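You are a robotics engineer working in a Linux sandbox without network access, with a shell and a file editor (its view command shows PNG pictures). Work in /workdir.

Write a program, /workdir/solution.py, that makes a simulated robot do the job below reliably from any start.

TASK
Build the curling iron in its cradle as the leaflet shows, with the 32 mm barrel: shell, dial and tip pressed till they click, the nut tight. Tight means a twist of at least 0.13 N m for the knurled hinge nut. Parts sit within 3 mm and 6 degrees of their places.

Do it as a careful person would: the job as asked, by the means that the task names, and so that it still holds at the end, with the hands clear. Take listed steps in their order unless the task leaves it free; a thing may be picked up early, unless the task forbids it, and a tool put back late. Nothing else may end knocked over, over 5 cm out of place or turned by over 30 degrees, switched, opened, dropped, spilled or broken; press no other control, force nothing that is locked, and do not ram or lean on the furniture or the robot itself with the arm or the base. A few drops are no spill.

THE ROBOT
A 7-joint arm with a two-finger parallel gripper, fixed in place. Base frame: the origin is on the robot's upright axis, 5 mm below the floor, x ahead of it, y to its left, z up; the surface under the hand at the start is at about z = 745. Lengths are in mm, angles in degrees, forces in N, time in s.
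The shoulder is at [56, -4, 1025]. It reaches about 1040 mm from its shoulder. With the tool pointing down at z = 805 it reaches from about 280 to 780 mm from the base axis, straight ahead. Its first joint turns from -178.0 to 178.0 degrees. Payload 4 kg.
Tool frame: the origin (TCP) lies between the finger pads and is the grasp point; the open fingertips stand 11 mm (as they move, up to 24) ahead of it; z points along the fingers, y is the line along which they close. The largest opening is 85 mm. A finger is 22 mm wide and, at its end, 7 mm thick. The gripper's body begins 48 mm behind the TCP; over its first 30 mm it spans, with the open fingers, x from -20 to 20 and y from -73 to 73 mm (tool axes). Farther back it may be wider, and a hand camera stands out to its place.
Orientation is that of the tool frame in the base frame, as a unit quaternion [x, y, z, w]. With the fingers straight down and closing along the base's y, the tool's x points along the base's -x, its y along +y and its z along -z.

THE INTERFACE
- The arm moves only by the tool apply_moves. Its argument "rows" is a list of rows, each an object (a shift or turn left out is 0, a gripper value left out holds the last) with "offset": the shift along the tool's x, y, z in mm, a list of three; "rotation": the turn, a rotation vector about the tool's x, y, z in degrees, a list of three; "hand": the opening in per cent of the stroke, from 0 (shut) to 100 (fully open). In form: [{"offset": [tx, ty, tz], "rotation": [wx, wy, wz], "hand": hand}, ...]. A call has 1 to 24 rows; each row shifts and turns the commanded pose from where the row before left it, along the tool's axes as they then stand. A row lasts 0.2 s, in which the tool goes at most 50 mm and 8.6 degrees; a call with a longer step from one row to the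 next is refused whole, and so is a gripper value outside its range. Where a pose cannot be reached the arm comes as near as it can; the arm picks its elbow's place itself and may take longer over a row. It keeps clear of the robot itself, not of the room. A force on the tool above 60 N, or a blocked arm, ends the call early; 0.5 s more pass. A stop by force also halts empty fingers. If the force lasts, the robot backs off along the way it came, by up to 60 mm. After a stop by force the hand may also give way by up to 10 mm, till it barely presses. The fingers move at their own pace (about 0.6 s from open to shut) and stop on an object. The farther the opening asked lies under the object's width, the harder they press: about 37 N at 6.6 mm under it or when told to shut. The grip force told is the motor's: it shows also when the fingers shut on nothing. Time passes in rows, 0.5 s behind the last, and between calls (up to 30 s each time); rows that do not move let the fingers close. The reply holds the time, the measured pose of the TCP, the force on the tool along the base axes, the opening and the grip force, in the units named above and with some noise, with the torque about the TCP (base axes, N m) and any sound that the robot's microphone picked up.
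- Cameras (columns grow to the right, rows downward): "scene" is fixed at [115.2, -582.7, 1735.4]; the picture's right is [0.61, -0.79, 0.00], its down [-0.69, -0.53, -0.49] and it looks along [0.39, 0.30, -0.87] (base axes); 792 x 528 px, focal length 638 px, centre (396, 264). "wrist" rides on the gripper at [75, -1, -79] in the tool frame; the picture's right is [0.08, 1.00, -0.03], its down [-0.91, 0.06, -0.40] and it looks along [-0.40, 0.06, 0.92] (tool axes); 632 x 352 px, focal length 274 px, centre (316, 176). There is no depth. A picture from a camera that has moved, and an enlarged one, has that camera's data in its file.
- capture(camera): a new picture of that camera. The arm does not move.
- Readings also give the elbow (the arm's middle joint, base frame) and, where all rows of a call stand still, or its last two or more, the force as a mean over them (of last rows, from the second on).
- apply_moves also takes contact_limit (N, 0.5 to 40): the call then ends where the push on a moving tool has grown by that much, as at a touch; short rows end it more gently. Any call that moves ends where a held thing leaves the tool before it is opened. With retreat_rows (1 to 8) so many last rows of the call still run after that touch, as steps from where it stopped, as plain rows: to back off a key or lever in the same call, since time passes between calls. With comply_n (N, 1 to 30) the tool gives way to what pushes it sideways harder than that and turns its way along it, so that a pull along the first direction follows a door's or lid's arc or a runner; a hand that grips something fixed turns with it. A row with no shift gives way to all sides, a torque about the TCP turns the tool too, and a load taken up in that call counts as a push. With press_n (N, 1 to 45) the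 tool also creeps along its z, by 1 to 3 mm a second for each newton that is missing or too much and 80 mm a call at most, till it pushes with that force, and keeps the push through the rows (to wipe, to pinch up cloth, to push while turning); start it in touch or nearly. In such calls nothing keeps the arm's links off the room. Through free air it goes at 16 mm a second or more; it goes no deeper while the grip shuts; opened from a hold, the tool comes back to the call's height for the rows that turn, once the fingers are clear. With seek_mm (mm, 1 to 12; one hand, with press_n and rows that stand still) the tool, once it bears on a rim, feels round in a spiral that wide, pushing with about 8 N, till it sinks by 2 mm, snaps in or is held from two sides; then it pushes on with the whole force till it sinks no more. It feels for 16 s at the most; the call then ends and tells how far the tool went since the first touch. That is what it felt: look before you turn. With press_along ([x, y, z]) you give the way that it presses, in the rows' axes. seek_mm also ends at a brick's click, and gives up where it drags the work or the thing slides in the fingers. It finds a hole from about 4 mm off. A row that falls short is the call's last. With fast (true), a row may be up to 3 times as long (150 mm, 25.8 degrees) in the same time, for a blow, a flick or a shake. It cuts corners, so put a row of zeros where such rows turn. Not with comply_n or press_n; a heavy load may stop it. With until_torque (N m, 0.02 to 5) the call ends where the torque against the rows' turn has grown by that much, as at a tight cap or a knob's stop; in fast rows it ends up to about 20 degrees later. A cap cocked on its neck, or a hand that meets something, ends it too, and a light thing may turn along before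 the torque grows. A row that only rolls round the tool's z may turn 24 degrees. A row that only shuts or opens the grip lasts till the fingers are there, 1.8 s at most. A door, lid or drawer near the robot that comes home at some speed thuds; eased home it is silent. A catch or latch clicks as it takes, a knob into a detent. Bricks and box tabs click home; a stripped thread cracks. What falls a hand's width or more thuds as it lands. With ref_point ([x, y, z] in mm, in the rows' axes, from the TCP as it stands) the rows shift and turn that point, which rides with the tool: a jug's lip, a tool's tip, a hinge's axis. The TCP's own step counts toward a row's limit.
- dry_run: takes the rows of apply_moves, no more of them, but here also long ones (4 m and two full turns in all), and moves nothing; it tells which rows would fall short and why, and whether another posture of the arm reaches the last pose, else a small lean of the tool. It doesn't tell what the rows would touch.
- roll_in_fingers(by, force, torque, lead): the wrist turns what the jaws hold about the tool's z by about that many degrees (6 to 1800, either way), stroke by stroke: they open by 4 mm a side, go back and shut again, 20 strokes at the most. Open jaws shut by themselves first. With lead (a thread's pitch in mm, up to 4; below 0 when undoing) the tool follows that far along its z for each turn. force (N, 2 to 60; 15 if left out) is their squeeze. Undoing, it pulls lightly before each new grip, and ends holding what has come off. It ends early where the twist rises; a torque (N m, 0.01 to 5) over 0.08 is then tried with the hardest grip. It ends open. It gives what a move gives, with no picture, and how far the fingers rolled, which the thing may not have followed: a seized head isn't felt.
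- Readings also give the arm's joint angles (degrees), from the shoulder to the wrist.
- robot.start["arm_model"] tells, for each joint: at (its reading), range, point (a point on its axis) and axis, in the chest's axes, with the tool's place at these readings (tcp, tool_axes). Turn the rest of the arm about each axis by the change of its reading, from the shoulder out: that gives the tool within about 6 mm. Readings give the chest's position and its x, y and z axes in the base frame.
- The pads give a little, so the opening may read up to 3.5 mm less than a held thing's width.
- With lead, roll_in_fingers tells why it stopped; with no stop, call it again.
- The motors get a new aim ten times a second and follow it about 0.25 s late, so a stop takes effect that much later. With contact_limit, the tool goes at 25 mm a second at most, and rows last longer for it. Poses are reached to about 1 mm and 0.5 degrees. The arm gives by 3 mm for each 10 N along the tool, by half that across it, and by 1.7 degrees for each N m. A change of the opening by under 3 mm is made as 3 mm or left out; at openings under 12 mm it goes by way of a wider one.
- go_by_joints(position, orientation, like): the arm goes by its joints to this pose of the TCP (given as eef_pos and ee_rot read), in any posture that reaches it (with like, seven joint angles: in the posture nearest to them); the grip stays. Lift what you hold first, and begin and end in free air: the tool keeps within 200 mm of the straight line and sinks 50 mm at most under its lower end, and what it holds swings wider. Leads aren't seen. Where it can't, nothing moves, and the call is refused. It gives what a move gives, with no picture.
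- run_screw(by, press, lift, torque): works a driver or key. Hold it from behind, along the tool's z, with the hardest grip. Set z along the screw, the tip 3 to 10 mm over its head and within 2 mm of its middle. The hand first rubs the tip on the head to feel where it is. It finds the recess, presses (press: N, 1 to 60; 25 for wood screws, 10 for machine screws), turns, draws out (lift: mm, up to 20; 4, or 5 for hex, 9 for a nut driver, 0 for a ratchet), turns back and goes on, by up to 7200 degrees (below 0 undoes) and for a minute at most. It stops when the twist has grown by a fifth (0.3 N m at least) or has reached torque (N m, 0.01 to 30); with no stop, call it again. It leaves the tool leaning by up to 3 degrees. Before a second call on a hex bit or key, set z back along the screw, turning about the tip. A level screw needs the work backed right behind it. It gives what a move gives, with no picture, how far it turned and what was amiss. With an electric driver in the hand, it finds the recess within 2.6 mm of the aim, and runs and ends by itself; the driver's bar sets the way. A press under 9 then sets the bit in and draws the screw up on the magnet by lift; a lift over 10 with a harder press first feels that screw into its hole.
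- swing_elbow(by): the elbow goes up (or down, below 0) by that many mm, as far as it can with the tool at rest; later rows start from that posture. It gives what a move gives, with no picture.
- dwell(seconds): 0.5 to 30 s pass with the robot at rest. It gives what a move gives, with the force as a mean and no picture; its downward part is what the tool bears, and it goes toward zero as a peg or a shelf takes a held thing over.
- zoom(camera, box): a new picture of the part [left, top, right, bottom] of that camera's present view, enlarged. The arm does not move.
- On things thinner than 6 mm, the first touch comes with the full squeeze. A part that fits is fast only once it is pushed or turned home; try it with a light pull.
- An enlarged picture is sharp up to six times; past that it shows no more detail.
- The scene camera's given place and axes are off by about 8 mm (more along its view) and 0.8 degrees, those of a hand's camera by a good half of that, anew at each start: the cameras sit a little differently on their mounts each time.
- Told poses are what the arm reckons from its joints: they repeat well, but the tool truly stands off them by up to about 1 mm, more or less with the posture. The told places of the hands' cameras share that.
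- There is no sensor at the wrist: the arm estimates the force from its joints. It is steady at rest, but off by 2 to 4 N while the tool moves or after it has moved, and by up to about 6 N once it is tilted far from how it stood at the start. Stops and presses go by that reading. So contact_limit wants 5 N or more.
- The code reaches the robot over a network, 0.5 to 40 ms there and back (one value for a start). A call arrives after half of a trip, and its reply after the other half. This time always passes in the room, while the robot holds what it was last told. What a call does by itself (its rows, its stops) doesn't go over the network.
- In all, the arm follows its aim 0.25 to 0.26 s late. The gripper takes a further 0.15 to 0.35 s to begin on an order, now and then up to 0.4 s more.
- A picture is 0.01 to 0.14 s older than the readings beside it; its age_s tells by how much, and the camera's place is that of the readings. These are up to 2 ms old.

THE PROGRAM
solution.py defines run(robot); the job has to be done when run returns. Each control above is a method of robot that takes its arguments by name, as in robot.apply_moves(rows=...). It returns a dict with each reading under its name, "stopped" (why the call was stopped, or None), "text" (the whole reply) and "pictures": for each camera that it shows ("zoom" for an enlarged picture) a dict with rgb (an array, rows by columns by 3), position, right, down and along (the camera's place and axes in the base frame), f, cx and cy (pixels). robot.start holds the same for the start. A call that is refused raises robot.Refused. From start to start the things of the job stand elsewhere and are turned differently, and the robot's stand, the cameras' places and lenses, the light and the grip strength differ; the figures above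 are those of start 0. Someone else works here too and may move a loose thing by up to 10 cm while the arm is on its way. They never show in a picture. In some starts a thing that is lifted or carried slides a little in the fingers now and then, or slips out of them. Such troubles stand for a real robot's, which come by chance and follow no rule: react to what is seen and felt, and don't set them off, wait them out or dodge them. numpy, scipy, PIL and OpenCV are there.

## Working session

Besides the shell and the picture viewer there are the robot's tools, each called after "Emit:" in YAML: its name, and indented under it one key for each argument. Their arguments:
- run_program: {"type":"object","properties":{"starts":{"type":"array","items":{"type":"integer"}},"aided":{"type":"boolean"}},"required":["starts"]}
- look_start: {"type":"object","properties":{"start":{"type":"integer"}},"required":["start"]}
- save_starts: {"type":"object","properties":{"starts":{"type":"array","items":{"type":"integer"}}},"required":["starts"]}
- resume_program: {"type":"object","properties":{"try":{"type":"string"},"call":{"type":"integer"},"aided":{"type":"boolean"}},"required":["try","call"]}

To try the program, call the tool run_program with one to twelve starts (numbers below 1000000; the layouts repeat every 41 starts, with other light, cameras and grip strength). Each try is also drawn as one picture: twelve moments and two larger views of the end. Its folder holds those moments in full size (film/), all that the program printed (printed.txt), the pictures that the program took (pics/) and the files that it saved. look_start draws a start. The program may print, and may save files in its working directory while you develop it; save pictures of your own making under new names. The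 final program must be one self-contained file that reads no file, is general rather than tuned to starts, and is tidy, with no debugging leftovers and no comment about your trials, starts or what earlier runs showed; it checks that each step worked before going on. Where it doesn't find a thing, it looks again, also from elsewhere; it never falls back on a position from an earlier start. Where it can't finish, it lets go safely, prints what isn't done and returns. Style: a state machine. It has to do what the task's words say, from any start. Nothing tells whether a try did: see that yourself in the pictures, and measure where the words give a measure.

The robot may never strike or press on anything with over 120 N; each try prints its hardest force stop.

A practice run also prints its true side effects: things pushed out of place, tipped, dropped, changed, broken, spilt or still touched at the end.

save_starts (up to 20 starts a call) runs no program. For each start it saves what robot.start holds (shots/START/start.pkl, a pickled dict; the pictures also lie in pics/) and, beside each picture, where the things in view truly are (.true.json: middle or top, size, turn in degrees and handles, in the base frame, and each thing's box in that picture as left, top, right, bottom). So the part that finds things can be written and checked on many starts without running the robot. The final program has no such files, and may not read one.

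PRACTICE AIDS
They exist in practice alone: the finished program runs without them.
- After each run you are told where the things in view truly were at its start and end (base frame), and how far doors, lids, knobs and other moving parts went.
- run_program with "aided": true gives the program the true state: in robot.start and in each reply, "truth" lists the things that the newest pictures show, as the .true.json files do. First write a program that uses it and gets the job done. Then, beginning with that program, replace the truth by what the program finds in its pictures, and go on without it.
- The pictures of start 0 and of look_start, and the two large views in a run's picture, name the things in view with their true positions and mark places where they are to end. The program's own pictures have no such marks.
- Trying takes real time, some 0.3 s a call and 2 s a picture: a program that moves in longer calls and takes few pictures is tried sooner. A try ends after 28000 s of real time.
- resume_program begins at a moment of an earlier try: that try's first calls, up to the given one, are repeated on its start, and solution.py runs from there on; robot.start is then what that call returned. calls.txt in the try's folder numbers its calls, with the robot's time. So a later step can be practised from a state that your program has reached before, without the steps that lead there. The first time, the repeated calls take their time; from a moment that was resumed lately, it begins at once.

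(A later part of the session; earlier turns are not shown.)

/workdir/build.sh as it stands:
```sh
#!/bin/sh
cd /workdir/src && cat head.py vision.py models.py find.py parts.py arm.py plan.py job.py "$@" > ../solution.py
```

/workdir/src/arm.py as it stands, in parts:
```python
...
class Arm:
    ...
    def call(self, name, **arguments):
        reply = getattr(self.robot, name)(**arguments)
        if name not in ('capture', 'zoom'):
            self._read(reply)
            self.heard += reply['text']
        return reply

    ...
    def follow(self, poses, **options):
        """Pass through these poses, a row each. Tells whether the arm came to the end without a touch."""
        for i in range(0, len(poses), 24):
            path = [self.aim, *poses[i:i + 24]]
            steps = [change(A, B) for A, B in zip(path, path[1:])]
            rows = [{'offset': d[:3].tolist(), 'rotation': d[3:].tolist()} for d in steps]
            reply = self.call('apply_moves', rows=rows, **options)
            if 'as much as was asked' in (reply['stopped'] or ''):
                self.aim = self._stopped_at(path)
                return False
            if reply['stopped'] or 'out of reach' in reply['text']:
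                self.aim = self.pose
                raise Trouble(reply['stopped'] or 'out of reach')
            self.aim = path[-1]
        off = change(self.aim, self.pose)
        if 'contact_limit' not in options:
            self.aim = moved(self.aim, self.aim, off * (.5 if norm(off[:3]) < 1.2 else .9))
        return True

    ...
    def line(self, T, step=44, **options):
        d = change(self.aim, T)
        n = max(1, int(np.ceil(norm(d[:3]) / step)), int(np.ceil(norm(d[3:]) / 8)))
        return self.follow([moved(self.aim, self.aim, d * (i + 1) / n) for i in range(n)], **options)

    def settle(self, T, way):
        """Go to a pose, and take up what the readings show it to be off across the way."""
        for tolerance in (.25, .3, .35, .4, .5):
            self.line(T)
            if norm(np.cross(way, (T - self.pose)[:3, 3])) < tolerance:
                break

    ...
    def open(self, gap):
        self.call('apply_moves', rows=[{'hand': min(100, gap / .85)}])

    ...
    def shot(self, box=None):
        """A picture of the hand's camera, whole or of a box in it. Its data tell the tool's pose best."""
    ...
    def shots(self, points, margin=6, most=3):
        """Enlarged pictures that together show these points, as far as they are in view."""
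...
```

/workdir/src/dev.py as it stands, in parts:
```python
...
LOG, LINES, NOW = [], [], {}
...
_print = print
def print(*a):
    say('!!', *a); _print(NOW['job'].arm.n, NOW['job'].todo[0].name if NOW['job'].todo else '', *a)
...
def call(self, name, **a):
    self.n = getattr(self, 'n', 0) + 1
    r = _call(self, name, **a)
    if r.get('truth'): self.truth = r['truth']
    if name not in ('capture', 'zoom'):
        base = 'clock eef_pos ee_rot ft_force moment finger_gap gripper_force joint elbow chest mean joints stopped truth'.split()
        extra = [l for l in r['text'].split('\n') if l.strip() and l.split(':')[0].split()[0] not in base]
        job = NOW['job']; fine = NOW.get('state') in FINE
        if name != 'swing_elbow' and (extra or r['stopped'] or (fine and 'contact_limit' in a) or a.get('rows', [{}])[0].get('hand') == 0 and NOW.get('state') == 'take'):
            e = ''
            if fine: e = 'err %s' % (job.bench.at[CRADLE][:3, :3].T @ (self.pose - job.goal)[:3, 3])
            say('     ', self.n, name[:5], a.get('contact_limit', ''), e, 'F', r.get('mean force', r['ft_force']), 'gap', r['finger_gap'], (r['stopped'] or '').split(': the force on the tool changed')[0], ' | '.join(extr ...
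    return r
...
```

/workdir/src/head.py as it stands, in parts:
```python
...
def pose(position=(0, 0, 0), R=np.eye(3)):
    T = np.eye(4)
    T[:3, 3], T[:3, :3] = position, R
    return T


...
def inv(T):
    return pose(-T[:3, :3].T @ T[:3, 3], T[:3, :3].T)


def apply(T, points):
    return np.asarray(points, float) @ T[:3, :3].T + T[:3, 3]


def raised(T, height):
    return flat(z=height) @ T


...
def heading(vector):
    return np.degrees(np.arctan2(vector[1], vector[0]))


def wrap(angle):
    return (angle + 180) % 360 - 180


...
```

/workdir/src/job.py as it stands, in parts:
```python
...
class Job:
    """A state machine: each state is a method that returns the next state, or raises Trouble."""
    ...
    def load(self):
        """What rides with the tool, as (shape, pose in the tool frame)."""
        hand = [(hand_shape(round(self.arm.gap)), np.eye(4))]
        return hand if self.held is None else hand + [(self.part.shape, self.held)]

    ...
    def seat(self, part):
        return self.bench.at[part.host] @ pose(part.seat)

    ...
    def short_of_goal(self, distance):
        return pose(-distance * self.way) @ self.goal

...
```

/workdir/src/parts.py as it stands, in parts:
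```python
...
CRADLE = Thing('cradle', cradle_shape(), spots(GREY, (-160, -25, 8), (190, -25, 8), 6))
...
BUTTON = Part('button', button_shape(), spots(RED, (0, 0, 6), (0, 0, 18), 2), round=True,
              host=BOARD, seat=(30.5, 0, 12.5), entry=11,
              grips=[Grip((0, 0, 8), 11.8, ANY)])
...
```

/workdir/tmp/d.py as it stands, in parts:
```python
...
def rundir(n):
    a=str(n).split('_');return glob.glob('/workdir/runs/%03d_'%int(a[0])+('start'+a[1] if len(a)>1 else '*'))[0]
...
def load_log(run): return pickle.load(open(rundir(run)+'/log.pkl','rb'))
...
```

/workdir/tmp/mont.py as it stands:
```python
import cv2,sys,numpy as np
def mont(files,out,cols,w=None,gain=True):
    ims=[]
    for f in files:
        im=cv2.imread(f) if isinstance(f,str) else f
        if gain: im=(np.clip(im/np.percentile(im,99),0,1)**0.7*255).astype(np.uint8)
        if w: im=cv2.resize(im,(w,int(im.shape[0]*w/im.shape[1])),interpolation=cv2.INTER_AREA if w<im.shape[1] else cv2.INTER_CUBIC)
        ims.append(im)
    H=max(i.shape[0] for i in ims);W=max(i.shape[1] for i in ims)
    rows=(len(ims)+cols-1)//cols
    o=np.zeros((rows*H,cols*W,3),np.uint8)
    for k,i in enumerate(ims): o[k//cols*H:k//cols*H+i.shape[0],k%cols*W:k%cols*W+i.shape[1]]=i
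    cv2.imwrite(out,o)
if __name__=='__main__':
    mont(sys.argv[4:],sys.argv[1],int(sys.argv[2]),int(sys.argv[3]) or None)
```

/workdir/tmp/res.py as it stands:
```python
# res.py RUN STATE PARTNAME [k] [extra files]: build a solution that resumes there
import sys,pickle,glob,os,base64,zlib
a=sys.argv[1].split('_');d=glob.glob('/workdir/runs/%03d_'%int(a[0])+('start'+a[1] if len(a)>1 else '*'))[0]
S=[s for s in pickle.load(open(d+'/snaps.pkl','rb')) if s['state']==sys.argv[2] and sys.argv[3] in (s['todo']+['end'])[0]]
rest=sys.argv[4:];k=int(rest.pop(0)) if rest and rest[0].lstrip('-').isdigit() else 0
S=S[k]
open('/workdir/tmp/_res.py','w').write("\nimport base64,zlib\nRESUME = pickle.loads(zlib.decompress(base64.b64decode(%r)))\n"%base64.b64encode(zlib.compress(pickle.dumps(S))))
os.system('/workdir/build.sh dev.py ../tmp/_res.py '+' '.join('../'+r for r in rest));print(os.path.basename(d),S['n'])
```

View /workdir/tmp/a.png

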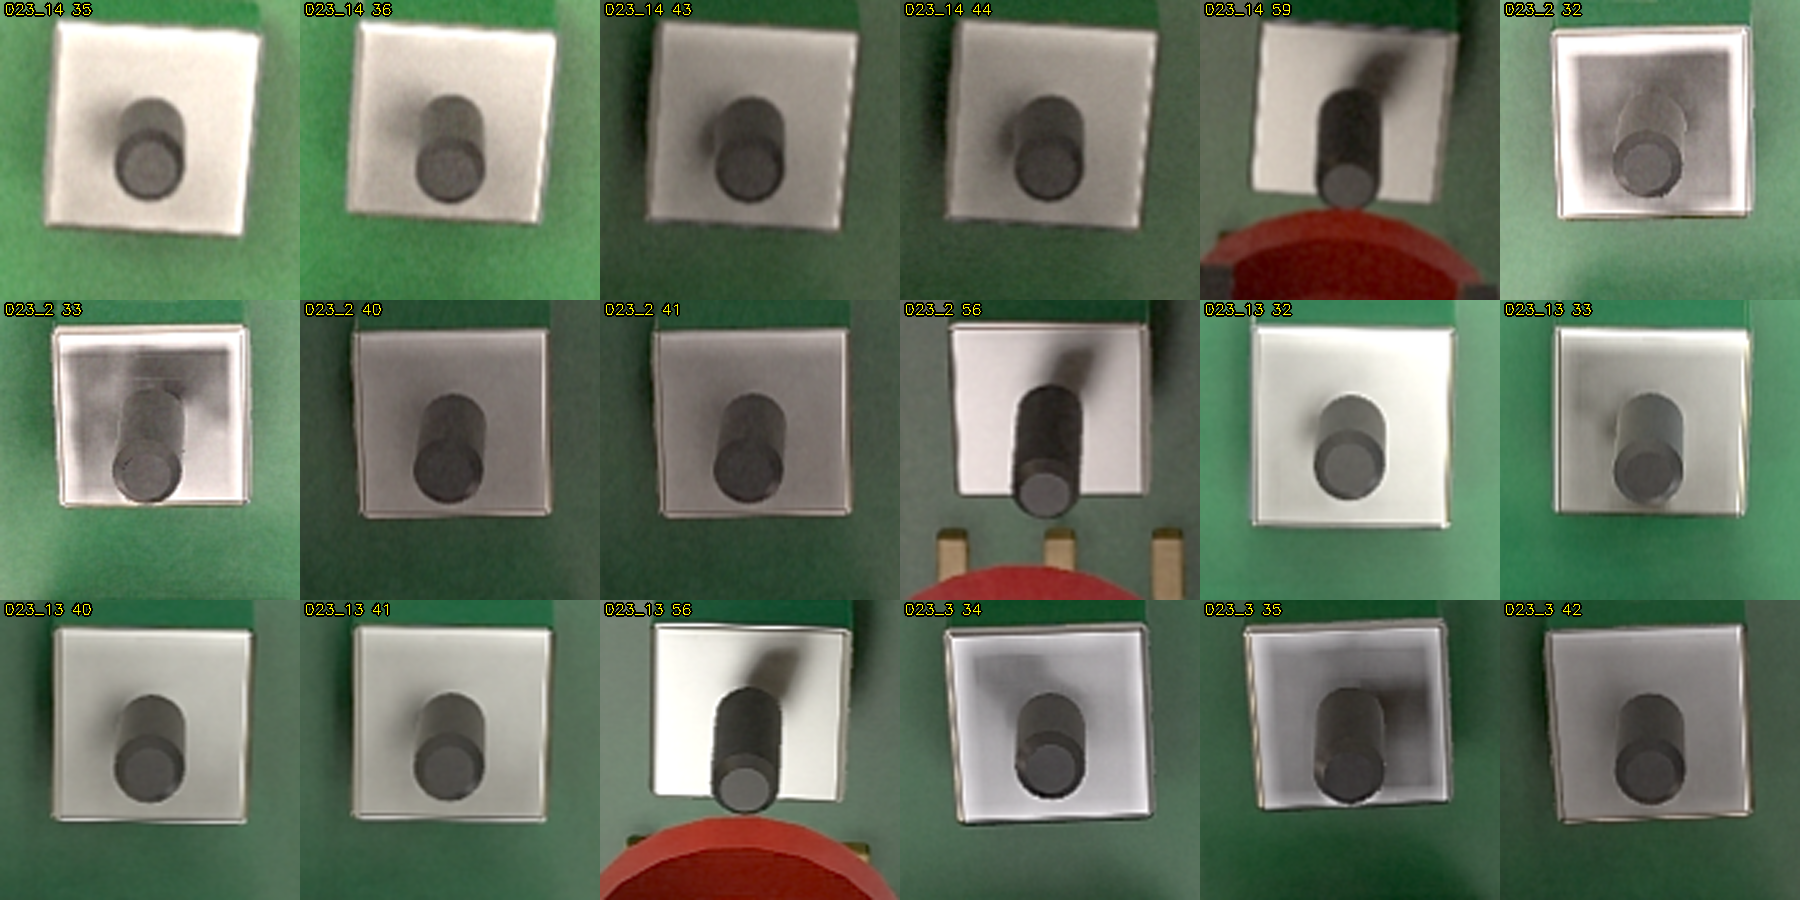

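```bash
cd /workdir && cat > tmp/x7.py <<'E'

def insert(self):
    arm = self.arm; NOW['state'] = 'x'
    def rep(tag): _print(tag, self.bench.at[CRADLE][:3, :3].T @ (arm.pose - self.goal)[:3, 3], arm.reply['ft_force'], arm.reply['moment'][2], 'snap' in arm.reply['text'] or '')
    arm.settle(self.short_of_goal(11), self.way); rep('above')
    for i in range(6):
        arm.call('apply_moves', rows=[{'offset': [0, 0, 1]}]); rep('down')
    for i in range(10):
        arm.call('apply_moves', rows=[{'rotation': [0, 0, 5]}]); rep('turn')
    for i in range(12):
        arm.call('apply_moves', rows=[{'offset': [0, 0, 1]}]); rep('down')
    arm.shot()
    _print([t for t in arm.truth if 'button' in t['name'] or 'board' in t['name']])
Job.insert = insert
E
python3 tmp/res.py 023_14 insert button tmp/x7.py
```

```text
023_start14 325
```

Emit:
resume_program:
  try: "023_start14"
  call: 325
  aided: true

```text
start 14: the program ran to its end; ended at 407 s after 34 calls; force stops 0; side effects: mi button is still touched; picture: runs/024_start14/film.png
truly, at the start (base frame, mm): lower handle shell middle [537.0, -378.0, 763.0], turned -85.0 degrees; medium barrel middle [494.0, 256.0, 755.0], turned 84.0 degrees; control board middle [286.0, -389.0, 756.0], turned -150.0 degrees; cord swivel middle [443.0, -406.0, 747.0], turned 39.0 degrees; power button middle [388.0, 424.0, 748.0], turned -167.0 degrees; iron clamp middle [385.0, -132.0, 752.0], turned 91.0 degrees; upper handle shell middle [301.0, -514.0, 747.0], turned -167.0 degrees; heat dial middle [355.0, -403.0, 745.0], turned 147.0 degrees; knurled hinge nut middle [413.0, 93.0, 745.0], turned 130.0 degrees; cool tip middle [398.0, 364.0, 754.0], turned 175.0 degrees; leaflet middle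 [785.0, -172.0, 871.0], turned -102.0 degrees
truly, at the end (base frame, mm): lower handle shell middle [507.0, -146.0, 780.0], turned -97.0 degrees; medium barrel middle [524.0, -2.0, 773.0], turned -50.0 degrees; control board middle [507.0, -159.0, 781.0], turned -97.0 degrees; cord swivel middle [496.0, -244.0, 772.0], turned -97.0 degrees; power button middle [504.0, -189.0, 789.0], turned -135.0 degrees; iron clamp middle [385.0, -132.0, 752.0], turned 91.0 degrees; upper handle shell middle [301.0, -514.0, 747.0], turned -167.0 degrees; heat dial middle [355.0, -403.0, 745.0], turned 147.0 degrees; knurled hinge nut middle [413.0, 93.0, 745.0], turned 130.0 degrees; cool tip middle [398.0, 364.0, 754.0], turned 175.0 degrees; leaflet middle [785.0, -172.0, 871.0], turned -102.0 degrees
above [-0.04 -0.24 10.74] [-0.7, -0.9, 2.7] 0.09 
down [-0.03 -0.34 10.64] [-0.7, -0.9, 2.8] 0.09 
down [ 0.15 -0.11  9.64] [-1.1, -0.7, 2.5] 0.1 
down [-0.13 -0.35  8.24] [-0.5, 0.1, 2.5] 0.1 
down [-0.08 -0.74  7.34] [0.3, 0.4, 2.5] 0.15 
down [-0.48  0.11  6.54] [0.5, 0.8, 3.7] 0.05 
down [-0.26 -0.06  6.54] [-0.1, 0.7, 5.5] 0.05 
turn [-0.07  0.06  6.44] [-0.2, 0.2, 3.2] 0.27 
turn [-0.1   0.26  6.34] [-0.7, 0.5, 5.9] 0.13 
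turn [-0.27  0.04  6.34] [-0.2, 0.8, 2.9] 0.16 
turn [-0.08  0.16  6.24] [2.1, 0.8, 5.7] 0.05 
turn [-0.28  0.14  6.24] [0.0, 1.5, 5.3] 0.12 
turn [-0.1   0.26  6.24] [-2.0, 0.1, 3.4] 0.15 
turn [-0.55 -0.2   6.04] [-2.1, -0.6, 4.6] 0.01 
turn [-0.45 -0.18  6.04] [-0.3, -0.7, 4.8] 0.08 
turn [-0.36 -0.07  5.94] [0.7, 0.8, 6.2] 0.19 
turn [-0.37  0.03  5.94] [-0.5, 0.6, 4.1] 0.13 
down [-0.38  0.13  5.94] [-0.3, 0.7, 3.8] 0.12 
down [-0.39  0.23  5.84] [-0.8, 0.7, 5.7] 0.12 
down [-0.21  0.35  5.44] [-1.3, 1.0, 7.6] 0.13 
down [-0.11  0.36  5.44] [-0.7, 1.5, 9.2] 0.13 
down [-0.03  0.57  5.04] [-1.0, 1.1, 10.8] 0.09 
down [0.16 0.69 3.84] [-1.1, -1.7, 9.9] 0.02 
down [0.06 0.68 3.74] [-1.6, -1.7, 12.0] 0.03 
down [0.04 0.78 3.74] [-1.5, -1.6, 12.2] 0.04 
down [0.03 0.88 3.64] [-2.0, -1.4, 14.0] 0.05 
down [0.01 1.08 3.64] [-2.5, -1.2, 16.0] 0.04 
down [0.19 1.3  3.64] [-3.0, -1.0, 17.7] 0.04 
down [0.17 1.4  3.54] [-3.8, -0.6, 19.6] 0.04 
[{'name': 'control board', 'centre': [507.0, -159.0, 781.0], 'size': [109.0, 24.0, 36.0], 'yaw': -97.0, 'tilt': 0, 'foot_top_z': [763.0, 799.0]}, {'name': 'power button', 'centre': [504.0, -189.0, 789.0], 'size': [17.0, 17.0, 19.0], 'yaw': -135.0, 'tilt': 0, 'foot_top_z': [780.0, 799.0]}]
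359 button Not done: button, upper shell, dial, clamp, nut, tip
cpu 0
```

```bash
cd /workdir && cat > tmp/tr.py <<'E'
# truth at each check, in cradle-level heights
exec(open('/workdir/tmp/d.py').read())
for run in sys.argv[1:]:
    L=load_log(run);S=pickle.load(open(rundir(run)+'/snaps.pkl','rb'));C=S[-1]['at']['cradle'];last={}
    for i,e in enumerate(L):
        out=[]
        for t in e['truth'] or []:
            p=apply(inv(C),t['centre'])
            if abs(p[1]+10)<45 and abs(p[0])<220 and 'foot_top_z' in t:
                v=np.r_[p[:2],np.array(t['foot_top_z'])-C[2,3],t.get('tilt',0)]
                if t['name'] not in last or abs(v-last[t['name']]).max()>1.5:
                    out.append('%s %s y%d'%(t['name'].split()[-1] if 'shell' not in t['name'] else t['name'][:5],v.round(1).tolist(),wrap(t['yaw']-heading(C[:,0]))));last[t['name']]=v
        if out: print(run,i,e['state'],e['part'],'|','; '.join(out))
E
python3 tmp/tr.py 023_3 023_13; cat start0/pics/000_scene.json | head -c 1500; ls start0/pics shots/0 shots/0/pics
```

```text
023_3 18 carry lower shell | lower [70.8, -0.3, 52.2, 101.2, 0.0] y0
023_3 21 check lower shell | lower [70.2, 0.5, 17.2, 66.2, 0.0] y0
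023_3 27 carry 32 mm barrel | barrel [-73.2, -0.8, 83.2, 117.2, 90.0] y-129
023_3 31 check 32 mm barrel | barrel [-73.7, 0.1, 18.2, 51.2, 90.0] y0
023_3 37 carry board | board [83.3, 0.7, 55.2, 92.2, 1.0] y0
023_3 41 check board | board [83.8, -0.2, 25.2, 61.2, 0.0] y0
023_3 47 carry swivel | swivel [168.9, -1.0, 55.2, 73.2, 1.0] y0
023_3 51 check swivel | swivel [170.6, 0.1, 19.2, 46.2, 11.0] y0
023_3 57 carry button | button [113.5, 0.0, 67.2, 86.2, 0.0] y-86
023_3 60 check button | button [114.3, 0.5, 38.2, 58.2, 0.0] y-87
023_3 66 carry upper shell | upper [84.3, -1.0, 83.2, 101.2, 0.0] y0
023_3 70 check upper shell | upper [84.1, 1.2, 35.2, 60.2, 3.0] y0
023_3 76 carry dial | dial [53.3, -0.9, 82.2, 96.2, 0.0] y-3
023_3 79 check dial | swivel [169.8, -0.4, 24.2, 44.2, 3.0] y-2; upper [84.6, 0.4, 34.2, 51.2, 0.0] y0; dial [54.4, 1.0, 52.2, 66.2, 0.0] y-2
023_3 85 carry clamp | clamp [4.3, -17.2, 68.2, 95.2, 0.0] y0
023_3 89 check clamp | clamp [3.4, -21.4, 3.2, 92.2, 32.0] y-2
023_3 95 carry nut | nut [-17.7, -1.7, 88.2, 102.2, 0.0] y154
023_3 98 check nut | swivel [170.1, 1.0, 22.2, 44.2, 5.0] y0; clamp [-10.2, -17.1, 25.2, 62.2, 4.0] y0; nut [-18.0, 0.5, 56.2, 70.2, 0.0] y-135
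023_3 104 carry tip | tip [-188.3, -1.6, 37.2, 68.2, 90.0] y28
023_3 108 check tip | lower [72.4, 0.8, 17.2, 79.2, 8.0] y0; barrel [-72.4, -0.2, 26.2, 64.2, 90.0] y88; board [85.8, 2.3, 27.2, 70.2, 8.0] y0; swivel [170.9, 1.5, 22.2, 48.2, 10.0] y0; button [116.3, 3.0, 41.2, 63.2, 7.0] y-86; clamp [-12.7, -22.3, -9.8, 117.2, 19.0] y-11; upper [86.3, 1.4, 34.2, 63.2, 8.0] y0; dial [56.4, 3.5, 56.2, 74.2, 8.0] y-1; nut [-13.8, 3.2, 64.2, 82.2, 8.0] y-134; tip [-174.4, -0.9, 27.2, 64.2, 86.0] y73
023_13 16 carry lower shell | lower [69.4, -1.4, 53.1, 103.1, 0.0] y0
023_13 19 check lower shell | lower [70.4, -0.5, 17.1, 66.1, 0.0] y0
023_13 25 carry 32 mm barrel | barrel [-74.8, 1.4, 82.1, 116.1, 90.0] y83
023_13 29 check 32 mm barrel | barrel [-74.8, 1.4, 18.1, 52.1, 90.0] y0
023_13 35 carry board | board [82.4, -1.4, 57.1, 93.1, 0.0] y0
023_13 39 check board | board [83.6, 0.5, 25.1, 61.1, 0.0] y0
023_13 45 carry swivel | swivel [166.7, -0.7, 56.1, 74.1, 0.0] y0
023_13 49 check swivel | swivel [168.7, -0.8, 25.1, 43.1, 0.0] y0
023_13 55 carry button | button [113.6, 0.3, 66.1, 85.1, 1.0] y-139
023_13 58 approach button | swivel [170.7, -1.0, 23.1, 45.1, 4.0] y0
023_13 64 check button | button [114.3, -3.8, 25.1, 44.1, 0.0] y-135
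023_13 70 carry upper shell | upper [83.6, 0.5, 83.1, 100.1, 0.0] y0
023_13 74 check upper shell | upper [84.5, -0.5, 35.1, 52.1, 0.0] y0
023_13 80 carry dial | dial [53.5, 0.8, 82.1, 97.1, 1.0] y-3
023_13 83 check dial | dial [54.5, 0.7, 52.1, 66.1, 0.0] y-2
023_13 89 carry clamp | clamp [4.1, -16.6, 67.1, 97.1, 1.0] y0
023_13 93 check clamp | clamp [5.1, -16.6, 29.1, 59.1, 1.0] y0
023_13 101 carry nut | nut [-17.8, 0.1, 88.1, 102.1, 0.0] y114
023_13 104 check nut | barrel [-74.0, -0.7, 18.1, 52.1, 90.0] y-19; nut [-16.8, 0.0, 56.1, 70.1, 0.0] y115
023_13 110 carry tip | tip [-189.1, 1.9, 36.1, 67.1, 91.0] y-141
023_13 114 approach tip | swivel [170.8, 0.0, 24.1, 44.1, 2.0] y0
023_13 117 carry tip | tip [-189.2, -0.1, 37.1, 68.1, 90.0] y111
023_13 121 check tip | tip [-172.2, -0.4, 19.1, 50.1, 90.0] y41
{"position": [115.2, -582.7, 1735.4], "right": [0.6107, -0.7918, 0.0], "down": [-0.6891, -0.5315, -0.4926], "along": [0.39, 0.3008, -0.8703], "f": 638.2, "cx": 396.0, "cy": 264.0, "age_s": 0.034}shots/0:
pics
start.pkl

shots/0/pics:
000_scene.json
000_scene.png
000_scene.true.json
000_wrist.json
000_wrist.png
000_wrist.true.json

start0/pics:
000_scene.json
000_scene.png
000_wrist.json
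000_wrist.png
```

View /workdir/runs/024_start14/film.png

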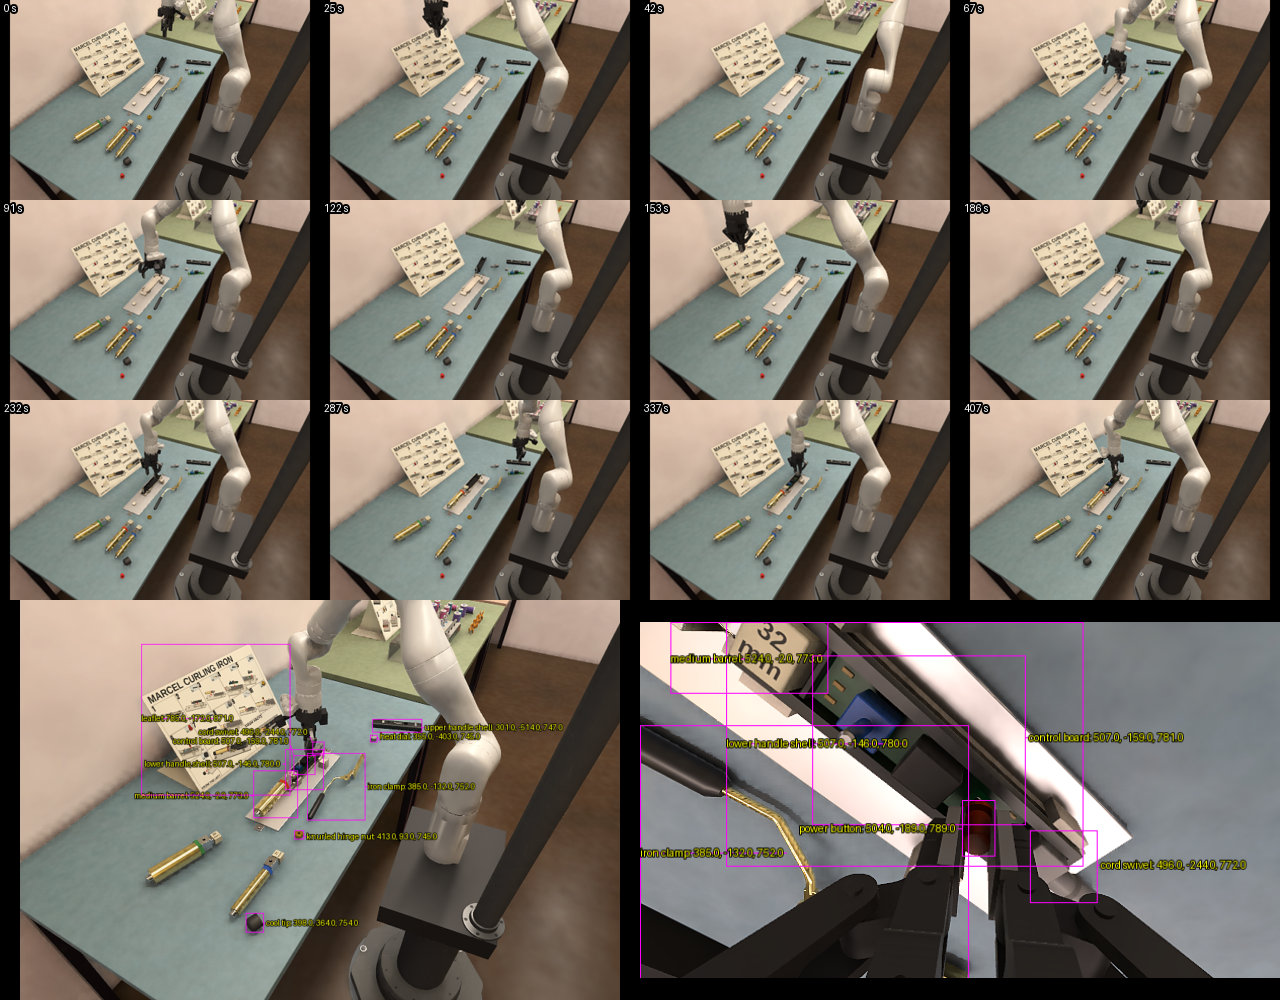

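```bash
cd /workdir && cat > tmp/x7.py <<'E'

def insert(self):
    arm = self.arm; NOW['state'] = 'x'; C = self.bench.at[CRADLE][:3, :3]
    def rep(tag): _print(tag, C.T @ (arm.pose - self.goal)[:3, 3], C.T @ arm.reply['ft_force'], 'snap' in arm.reply['text'] or '')
    for d in [(x, 0) for x in (-4.5, 4.5, -3.2, 3.2, -2.2, 2.2, -1.3, 1.3)] + [(0, y) for y in (-4, 4, -2.6, 2.6, -1.5, 1.5, 0)]:
        arm.settle(pose(C @ (*d, 0)) @ self.short_of_goal(10), self.way)
        arm.line(pose(7 * self.way) @ arm.aim, step=.4, contact_limit=4); rep('tap')
        arm.line(pose(-4 * self.way) @ arm.aim)
    arm.line(pose(7 * self.way) @ arm.aim, step=.4, contact_limit=4); rep('tap')
    arm.open(20); arm.line(raised(arm.aim, 30)); arm.shot()
    _print([t for t in arm.truth if 'button' in t['name'] or 'board' in t['name']])
    arm.shots(apply(self.seat(BUTTON), BUTTON.shape.hull), 8, 1)
Job.insert = insert
E
python3 tmp/res.py 023_14 insert button tmp/x7.py
```

```text
023_start14 325
```

Emit:
resume_program:
  try: "023_start14"
  call: 325
  aided: true

```text
start 14: the program ran to its end; ended at 483 s after 84 calls; force stops 0; side effects: none; picture: runs/025_start14/film.png
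truly, at the start (base frame, mm): lower handle shell middle [537.0, -378.0, 763.0], turned -85.0 degrees; medium barrel middle [494.0, 256.0, 755.0], turned 84.0 degrees; control board middle [286.0, -389.0, 756.0], turned -150.0 degrees; cord swivel middle [443.0, -406.0, 747.0], turned 39.0 degrees; power button middle [388.0, 424.0, 748.0], turned -167.0 degrees; iron clamp middle [385.0, -132.0, 752.0], turned 91.0 degrees; upper handle shell middle [301.0, -514.0, 747.0], turned -167.0 degrees; heat dial middle [355.0, -403.0, 745.0], turned 147.0 degrees; knurled hinge nut middle [413.0, 93.0, 745.0], turned 130.0 degrees; cool tip middle [398.0, 364.0, 754.0], turned 175.0 degrees; leaflet middle [785.0, -172.0, 871.0], turned -102.0 degrees
truly, at the end (base frame, mm): lower handle shell middle [507.0, -146.0, 780.0], turned -97.0 degrees; medium barrel middle [524.0, -3.0, 773.0], turned -96.0 degrees; control board middle [506.0, -159.0, 781.0], turned -97.0 degrees; cord swivel middle [496.0, -245.0, 771.0], turned -97.0 degrees; power button middle [503.0, -189.0, 792.0], turned -85.0 degrees; iron clamp middle [385.0, -132.0, 752.0], turned 91.0 degrees; upper handle shell middle [301.0, -514.0, 747.0], turned -167.0 degrees; heat dial middle [355.0, -403.0, 745.0], turned 147.0 degrees; knurled hinge nut middle [413.0, 93.0, 745.0], turned 130.0 degrees; cool tip middle [398.0, 364.0, 754.0], turned 175.0 degrees; leaflet middle [785.0, -172.0, 871.0], turned -102.0 degrees
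tap [-4.4   0.06  7.94] [ 0.95 -1.2   2.  ] 
tap [ 4.4  -0.32  7.74] [-0.79  0.71  3.  ] 
tap [-3.22  0.3   7.84] [-0.2   0.88  2.5 ] 
tap [2.99 0.52 7.74] [0.5  1.77 3.  ] 
tap [-1.09  0.14  6.44] [-1.84 -0.62  3.9 ] 
tap [ 2.26 -0.07  7.64] [-1.17  0.57  1.9 ] 
tap [-0.7   0.29  6.24] [-2.29 -1.07  2.  ] 
tap [ 1.76 -0.13  6.04] [-0.34  0.36  2.6 ] 
tap [ 0.01 -3.25  6.64] [0.02 0.71 3.  ] 
tap [0.01 3.7  7.64] [-0.48 -1.06  3.5 ] 
tap [ 0.32 -1.6   6.24] [-1.01 -0.82  4.5 ] 
tap [-0.09  1.07  6.24] [-0.24 -0.53  2.4 ] 
tap [-0.73 -1.22  6.04] [-1.04  0.28  3.6 ] 
tap [-0.08  0.97  6.44] [-0.91 -0.81  2.7 ] 
tap [ 0.16 -0.21  7.14] [ 0.44 -0.35  2.7 ] 
tap [ 0.24 -0.91  5.94] [0.35 0.44 3.2 ] 
[{'name': 'control board', 'centre': [506.0, -159.0, 781.0], 'size': [109.0, 24.0, 36.0], 'yaw': -97.0, 'tilt': 0, 'foot_top_z': [763.0, 799.0]}, {'name': 'power button', 'centre': [503.0, -189.0, 792.0], 'size': [17.0, 17.0, 19.0], 'yaw': -85.0, 'tilt': 0, 'foot_top_z': [782.0, 802.0]}]
409 button Not done: button, upper shell, dial, clamp, nut, tip
cpu 1
```

```bash
cd /workdir && cat > tmp/x7.py <<'E'

def insert(self):
    arm = self.arm; NOW['state'] = 'x'; C = self.bench.at[CRADLE][:3, :3]
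    def rep(tag): _print(tag, C.T @ (arm.pose - self.goal)[:3, 3], (C.T @ arm.reply['ft_force']).round(1), 'heard' in arm.reply['text'] or '')
    def tr(): arm.shot(); _print([(t['foot_top_z'], t['tilt']) for t in arm.truth if 'button' in t['name'] or 'board' in t['name']])
    arm.settle(self.short_of_goal(10), self.way); rep('above')
    arm.line(pose(7 * self.way) @ arm.aim, step=.4, contact_limit=4); rep('tap')
    for i in range(14):
        arm.call('apply_moves', rows=[{'offset': [0, 0, 1.5]}]); rep('down')
        if self.missing < 0: break
    tr()
    for i in range(8):
        arm.call('apply_moves', rows=[{'offset': [0, 0, -4]}]); rep('up')
    tr()
Job.insert = insert
E
python3 tmp/res.py 023_14 insert button tmp/x7.py
```

```text
023_start14 325
```

Emit:
resume_program:
  try: "023_start14"
  call: 325
  aided: true

```text
start 14: the program ran to its end; ended at 404 s after 28 calls; force stops 0; side effects: mi button is still touched; picture: runs/026_start14/film.png
truly, at the start (base frame, mm): lower handle shell middle [537.0, -378.0, 763.0], turned -85.0 degrees; medium barrel middle [494.0, 256.0, 755.0], turned 84.0 degrees; control board middle [286.0, -389.0, 756.0], turned -150.0 degrees; cord swivel middle [443.0, -406.0, 747.0], turned 39.0 degrees; power button middle [388.0, 424.0, 748.0], turned -167.0 degrees; iron clamp middle [385.0, -132.0, 752.0], turned 91.0 degrees; upper handle shell middle [301.0, -514.0, 747.0], turned -167.0 degrees; heat dial middle [355.0, -403.0, 745.0], turned 147.0 degrees; knurled hinge nut middle [413.0, 93.0, 745.0], turned 130.0 degrees; cool tip middle [398.0, 364.0, 754.0], turned 175.0 degrees; leaflet middle [785.0, -172.0, 871.0], turned -102.0 degrees
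truly, at the end (base frame, mm): lower handle shell middle [507.0, -146.0, 780.0], turned -97.0 degrees; medium barrel middle [524.0, -2.0, 773.0], turned -97.0 degrees; control board middle [505.0, -158.0, 796.0], turned -97.0 degrees; cord swivel middle [495.0, -245.0, 772.0], turned -97.0 degrees; power button middle [502.0, -188.0, 803.0], turned -84.0 degrees; iron clamp middle [385.0, -132.0, 752.0], turned 91.0 degrees; upper handle shell middle [301.0, -514.0, 747.0], turned -167.0 degrees; heat dial middle [355.0, -403.0, 745.0], turned 147.0 degrees; knurled hinge nut middle [413.0, 93.0, 745.0], turned 130.0 degrees; cool tip middle [398.0, 364.0, 754.0], turned 175.0 degrees; leaflet middle [785.0, -172.0, 871.0], turned -102.0 degrees
above [ 0.05 -0.13  9.54] [-0.7  1.1  1.1] 
tap [-0.48  0.11  6.34] [-0.6  0.6  3. ] 
down [-0.49  0.21  6.34] [-0.8  0.2  5.4] 
down [-0.42  0.42  6.04] [-1.  -1.2  8.9] 
down [-0.22  0.45  6.04] [-1.6 -0.8 10.5] 
down [-0.23  0.55  5.94] [-1.  -1.2 13.9] 
down [-0.13  0.56  5.84] [-1.1 -1.8 15.8] 
down [0.21 1.1  5.84] [-1.2 -2.4 17.5] 
down [0.38 1.32 3.34] [ 0.6 -3.5 17.6] 
down [0.37 1.42 3.34] [ 0.2 -4.4 20.8] 
down [0.47 1.43 3.24] [ 0.2 -5.  22.7] 
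down [0.69 1.26 2.04] [-0.2 -3.6 23.2] 
down [0.59 1.25 1.34] [ 0.2 -4.4 22.6] 
down [0.68 1.36 1.24] [-0.1 -5.3 25.2] 
down [0.68 1.36 1.24] [-0.2 -6.  27.2] 
down [0.78 1.37 1.14] [-0.4 -7.  30.9] 
[([762.0, 799.0], 1), ([777.0, 797.0], 1)]
up [0.88 1.38 1.14] [ 0.2 -5.  23.7] 
up [0.89 1.28 1.24] [ 0.6 -2.8 16.2] 
up [0.72 1.06 1.44] [ 1.6 -0.2  9. ] 
up [-0.15  0.76  1.44] [-0.8  1.   3.7] 
up [-0.3  -0.57  5.14] [2.2 1.3 0.4] 
up [-0.6   0.3   9.64] [ 0.5 -0.6  1.5] 
up [-0.56 -0.1  13.74] [0.6 0.1 2.2] 
up [-0.25 -0.16 17.34] [-1.2 -1.6  0.4] 
[([778.0, 815.0], 1), ([794.0, 813.0], 0)]
353 button Not done: button, upper shell, dial, clamp, nut, tip
cpu 0
```

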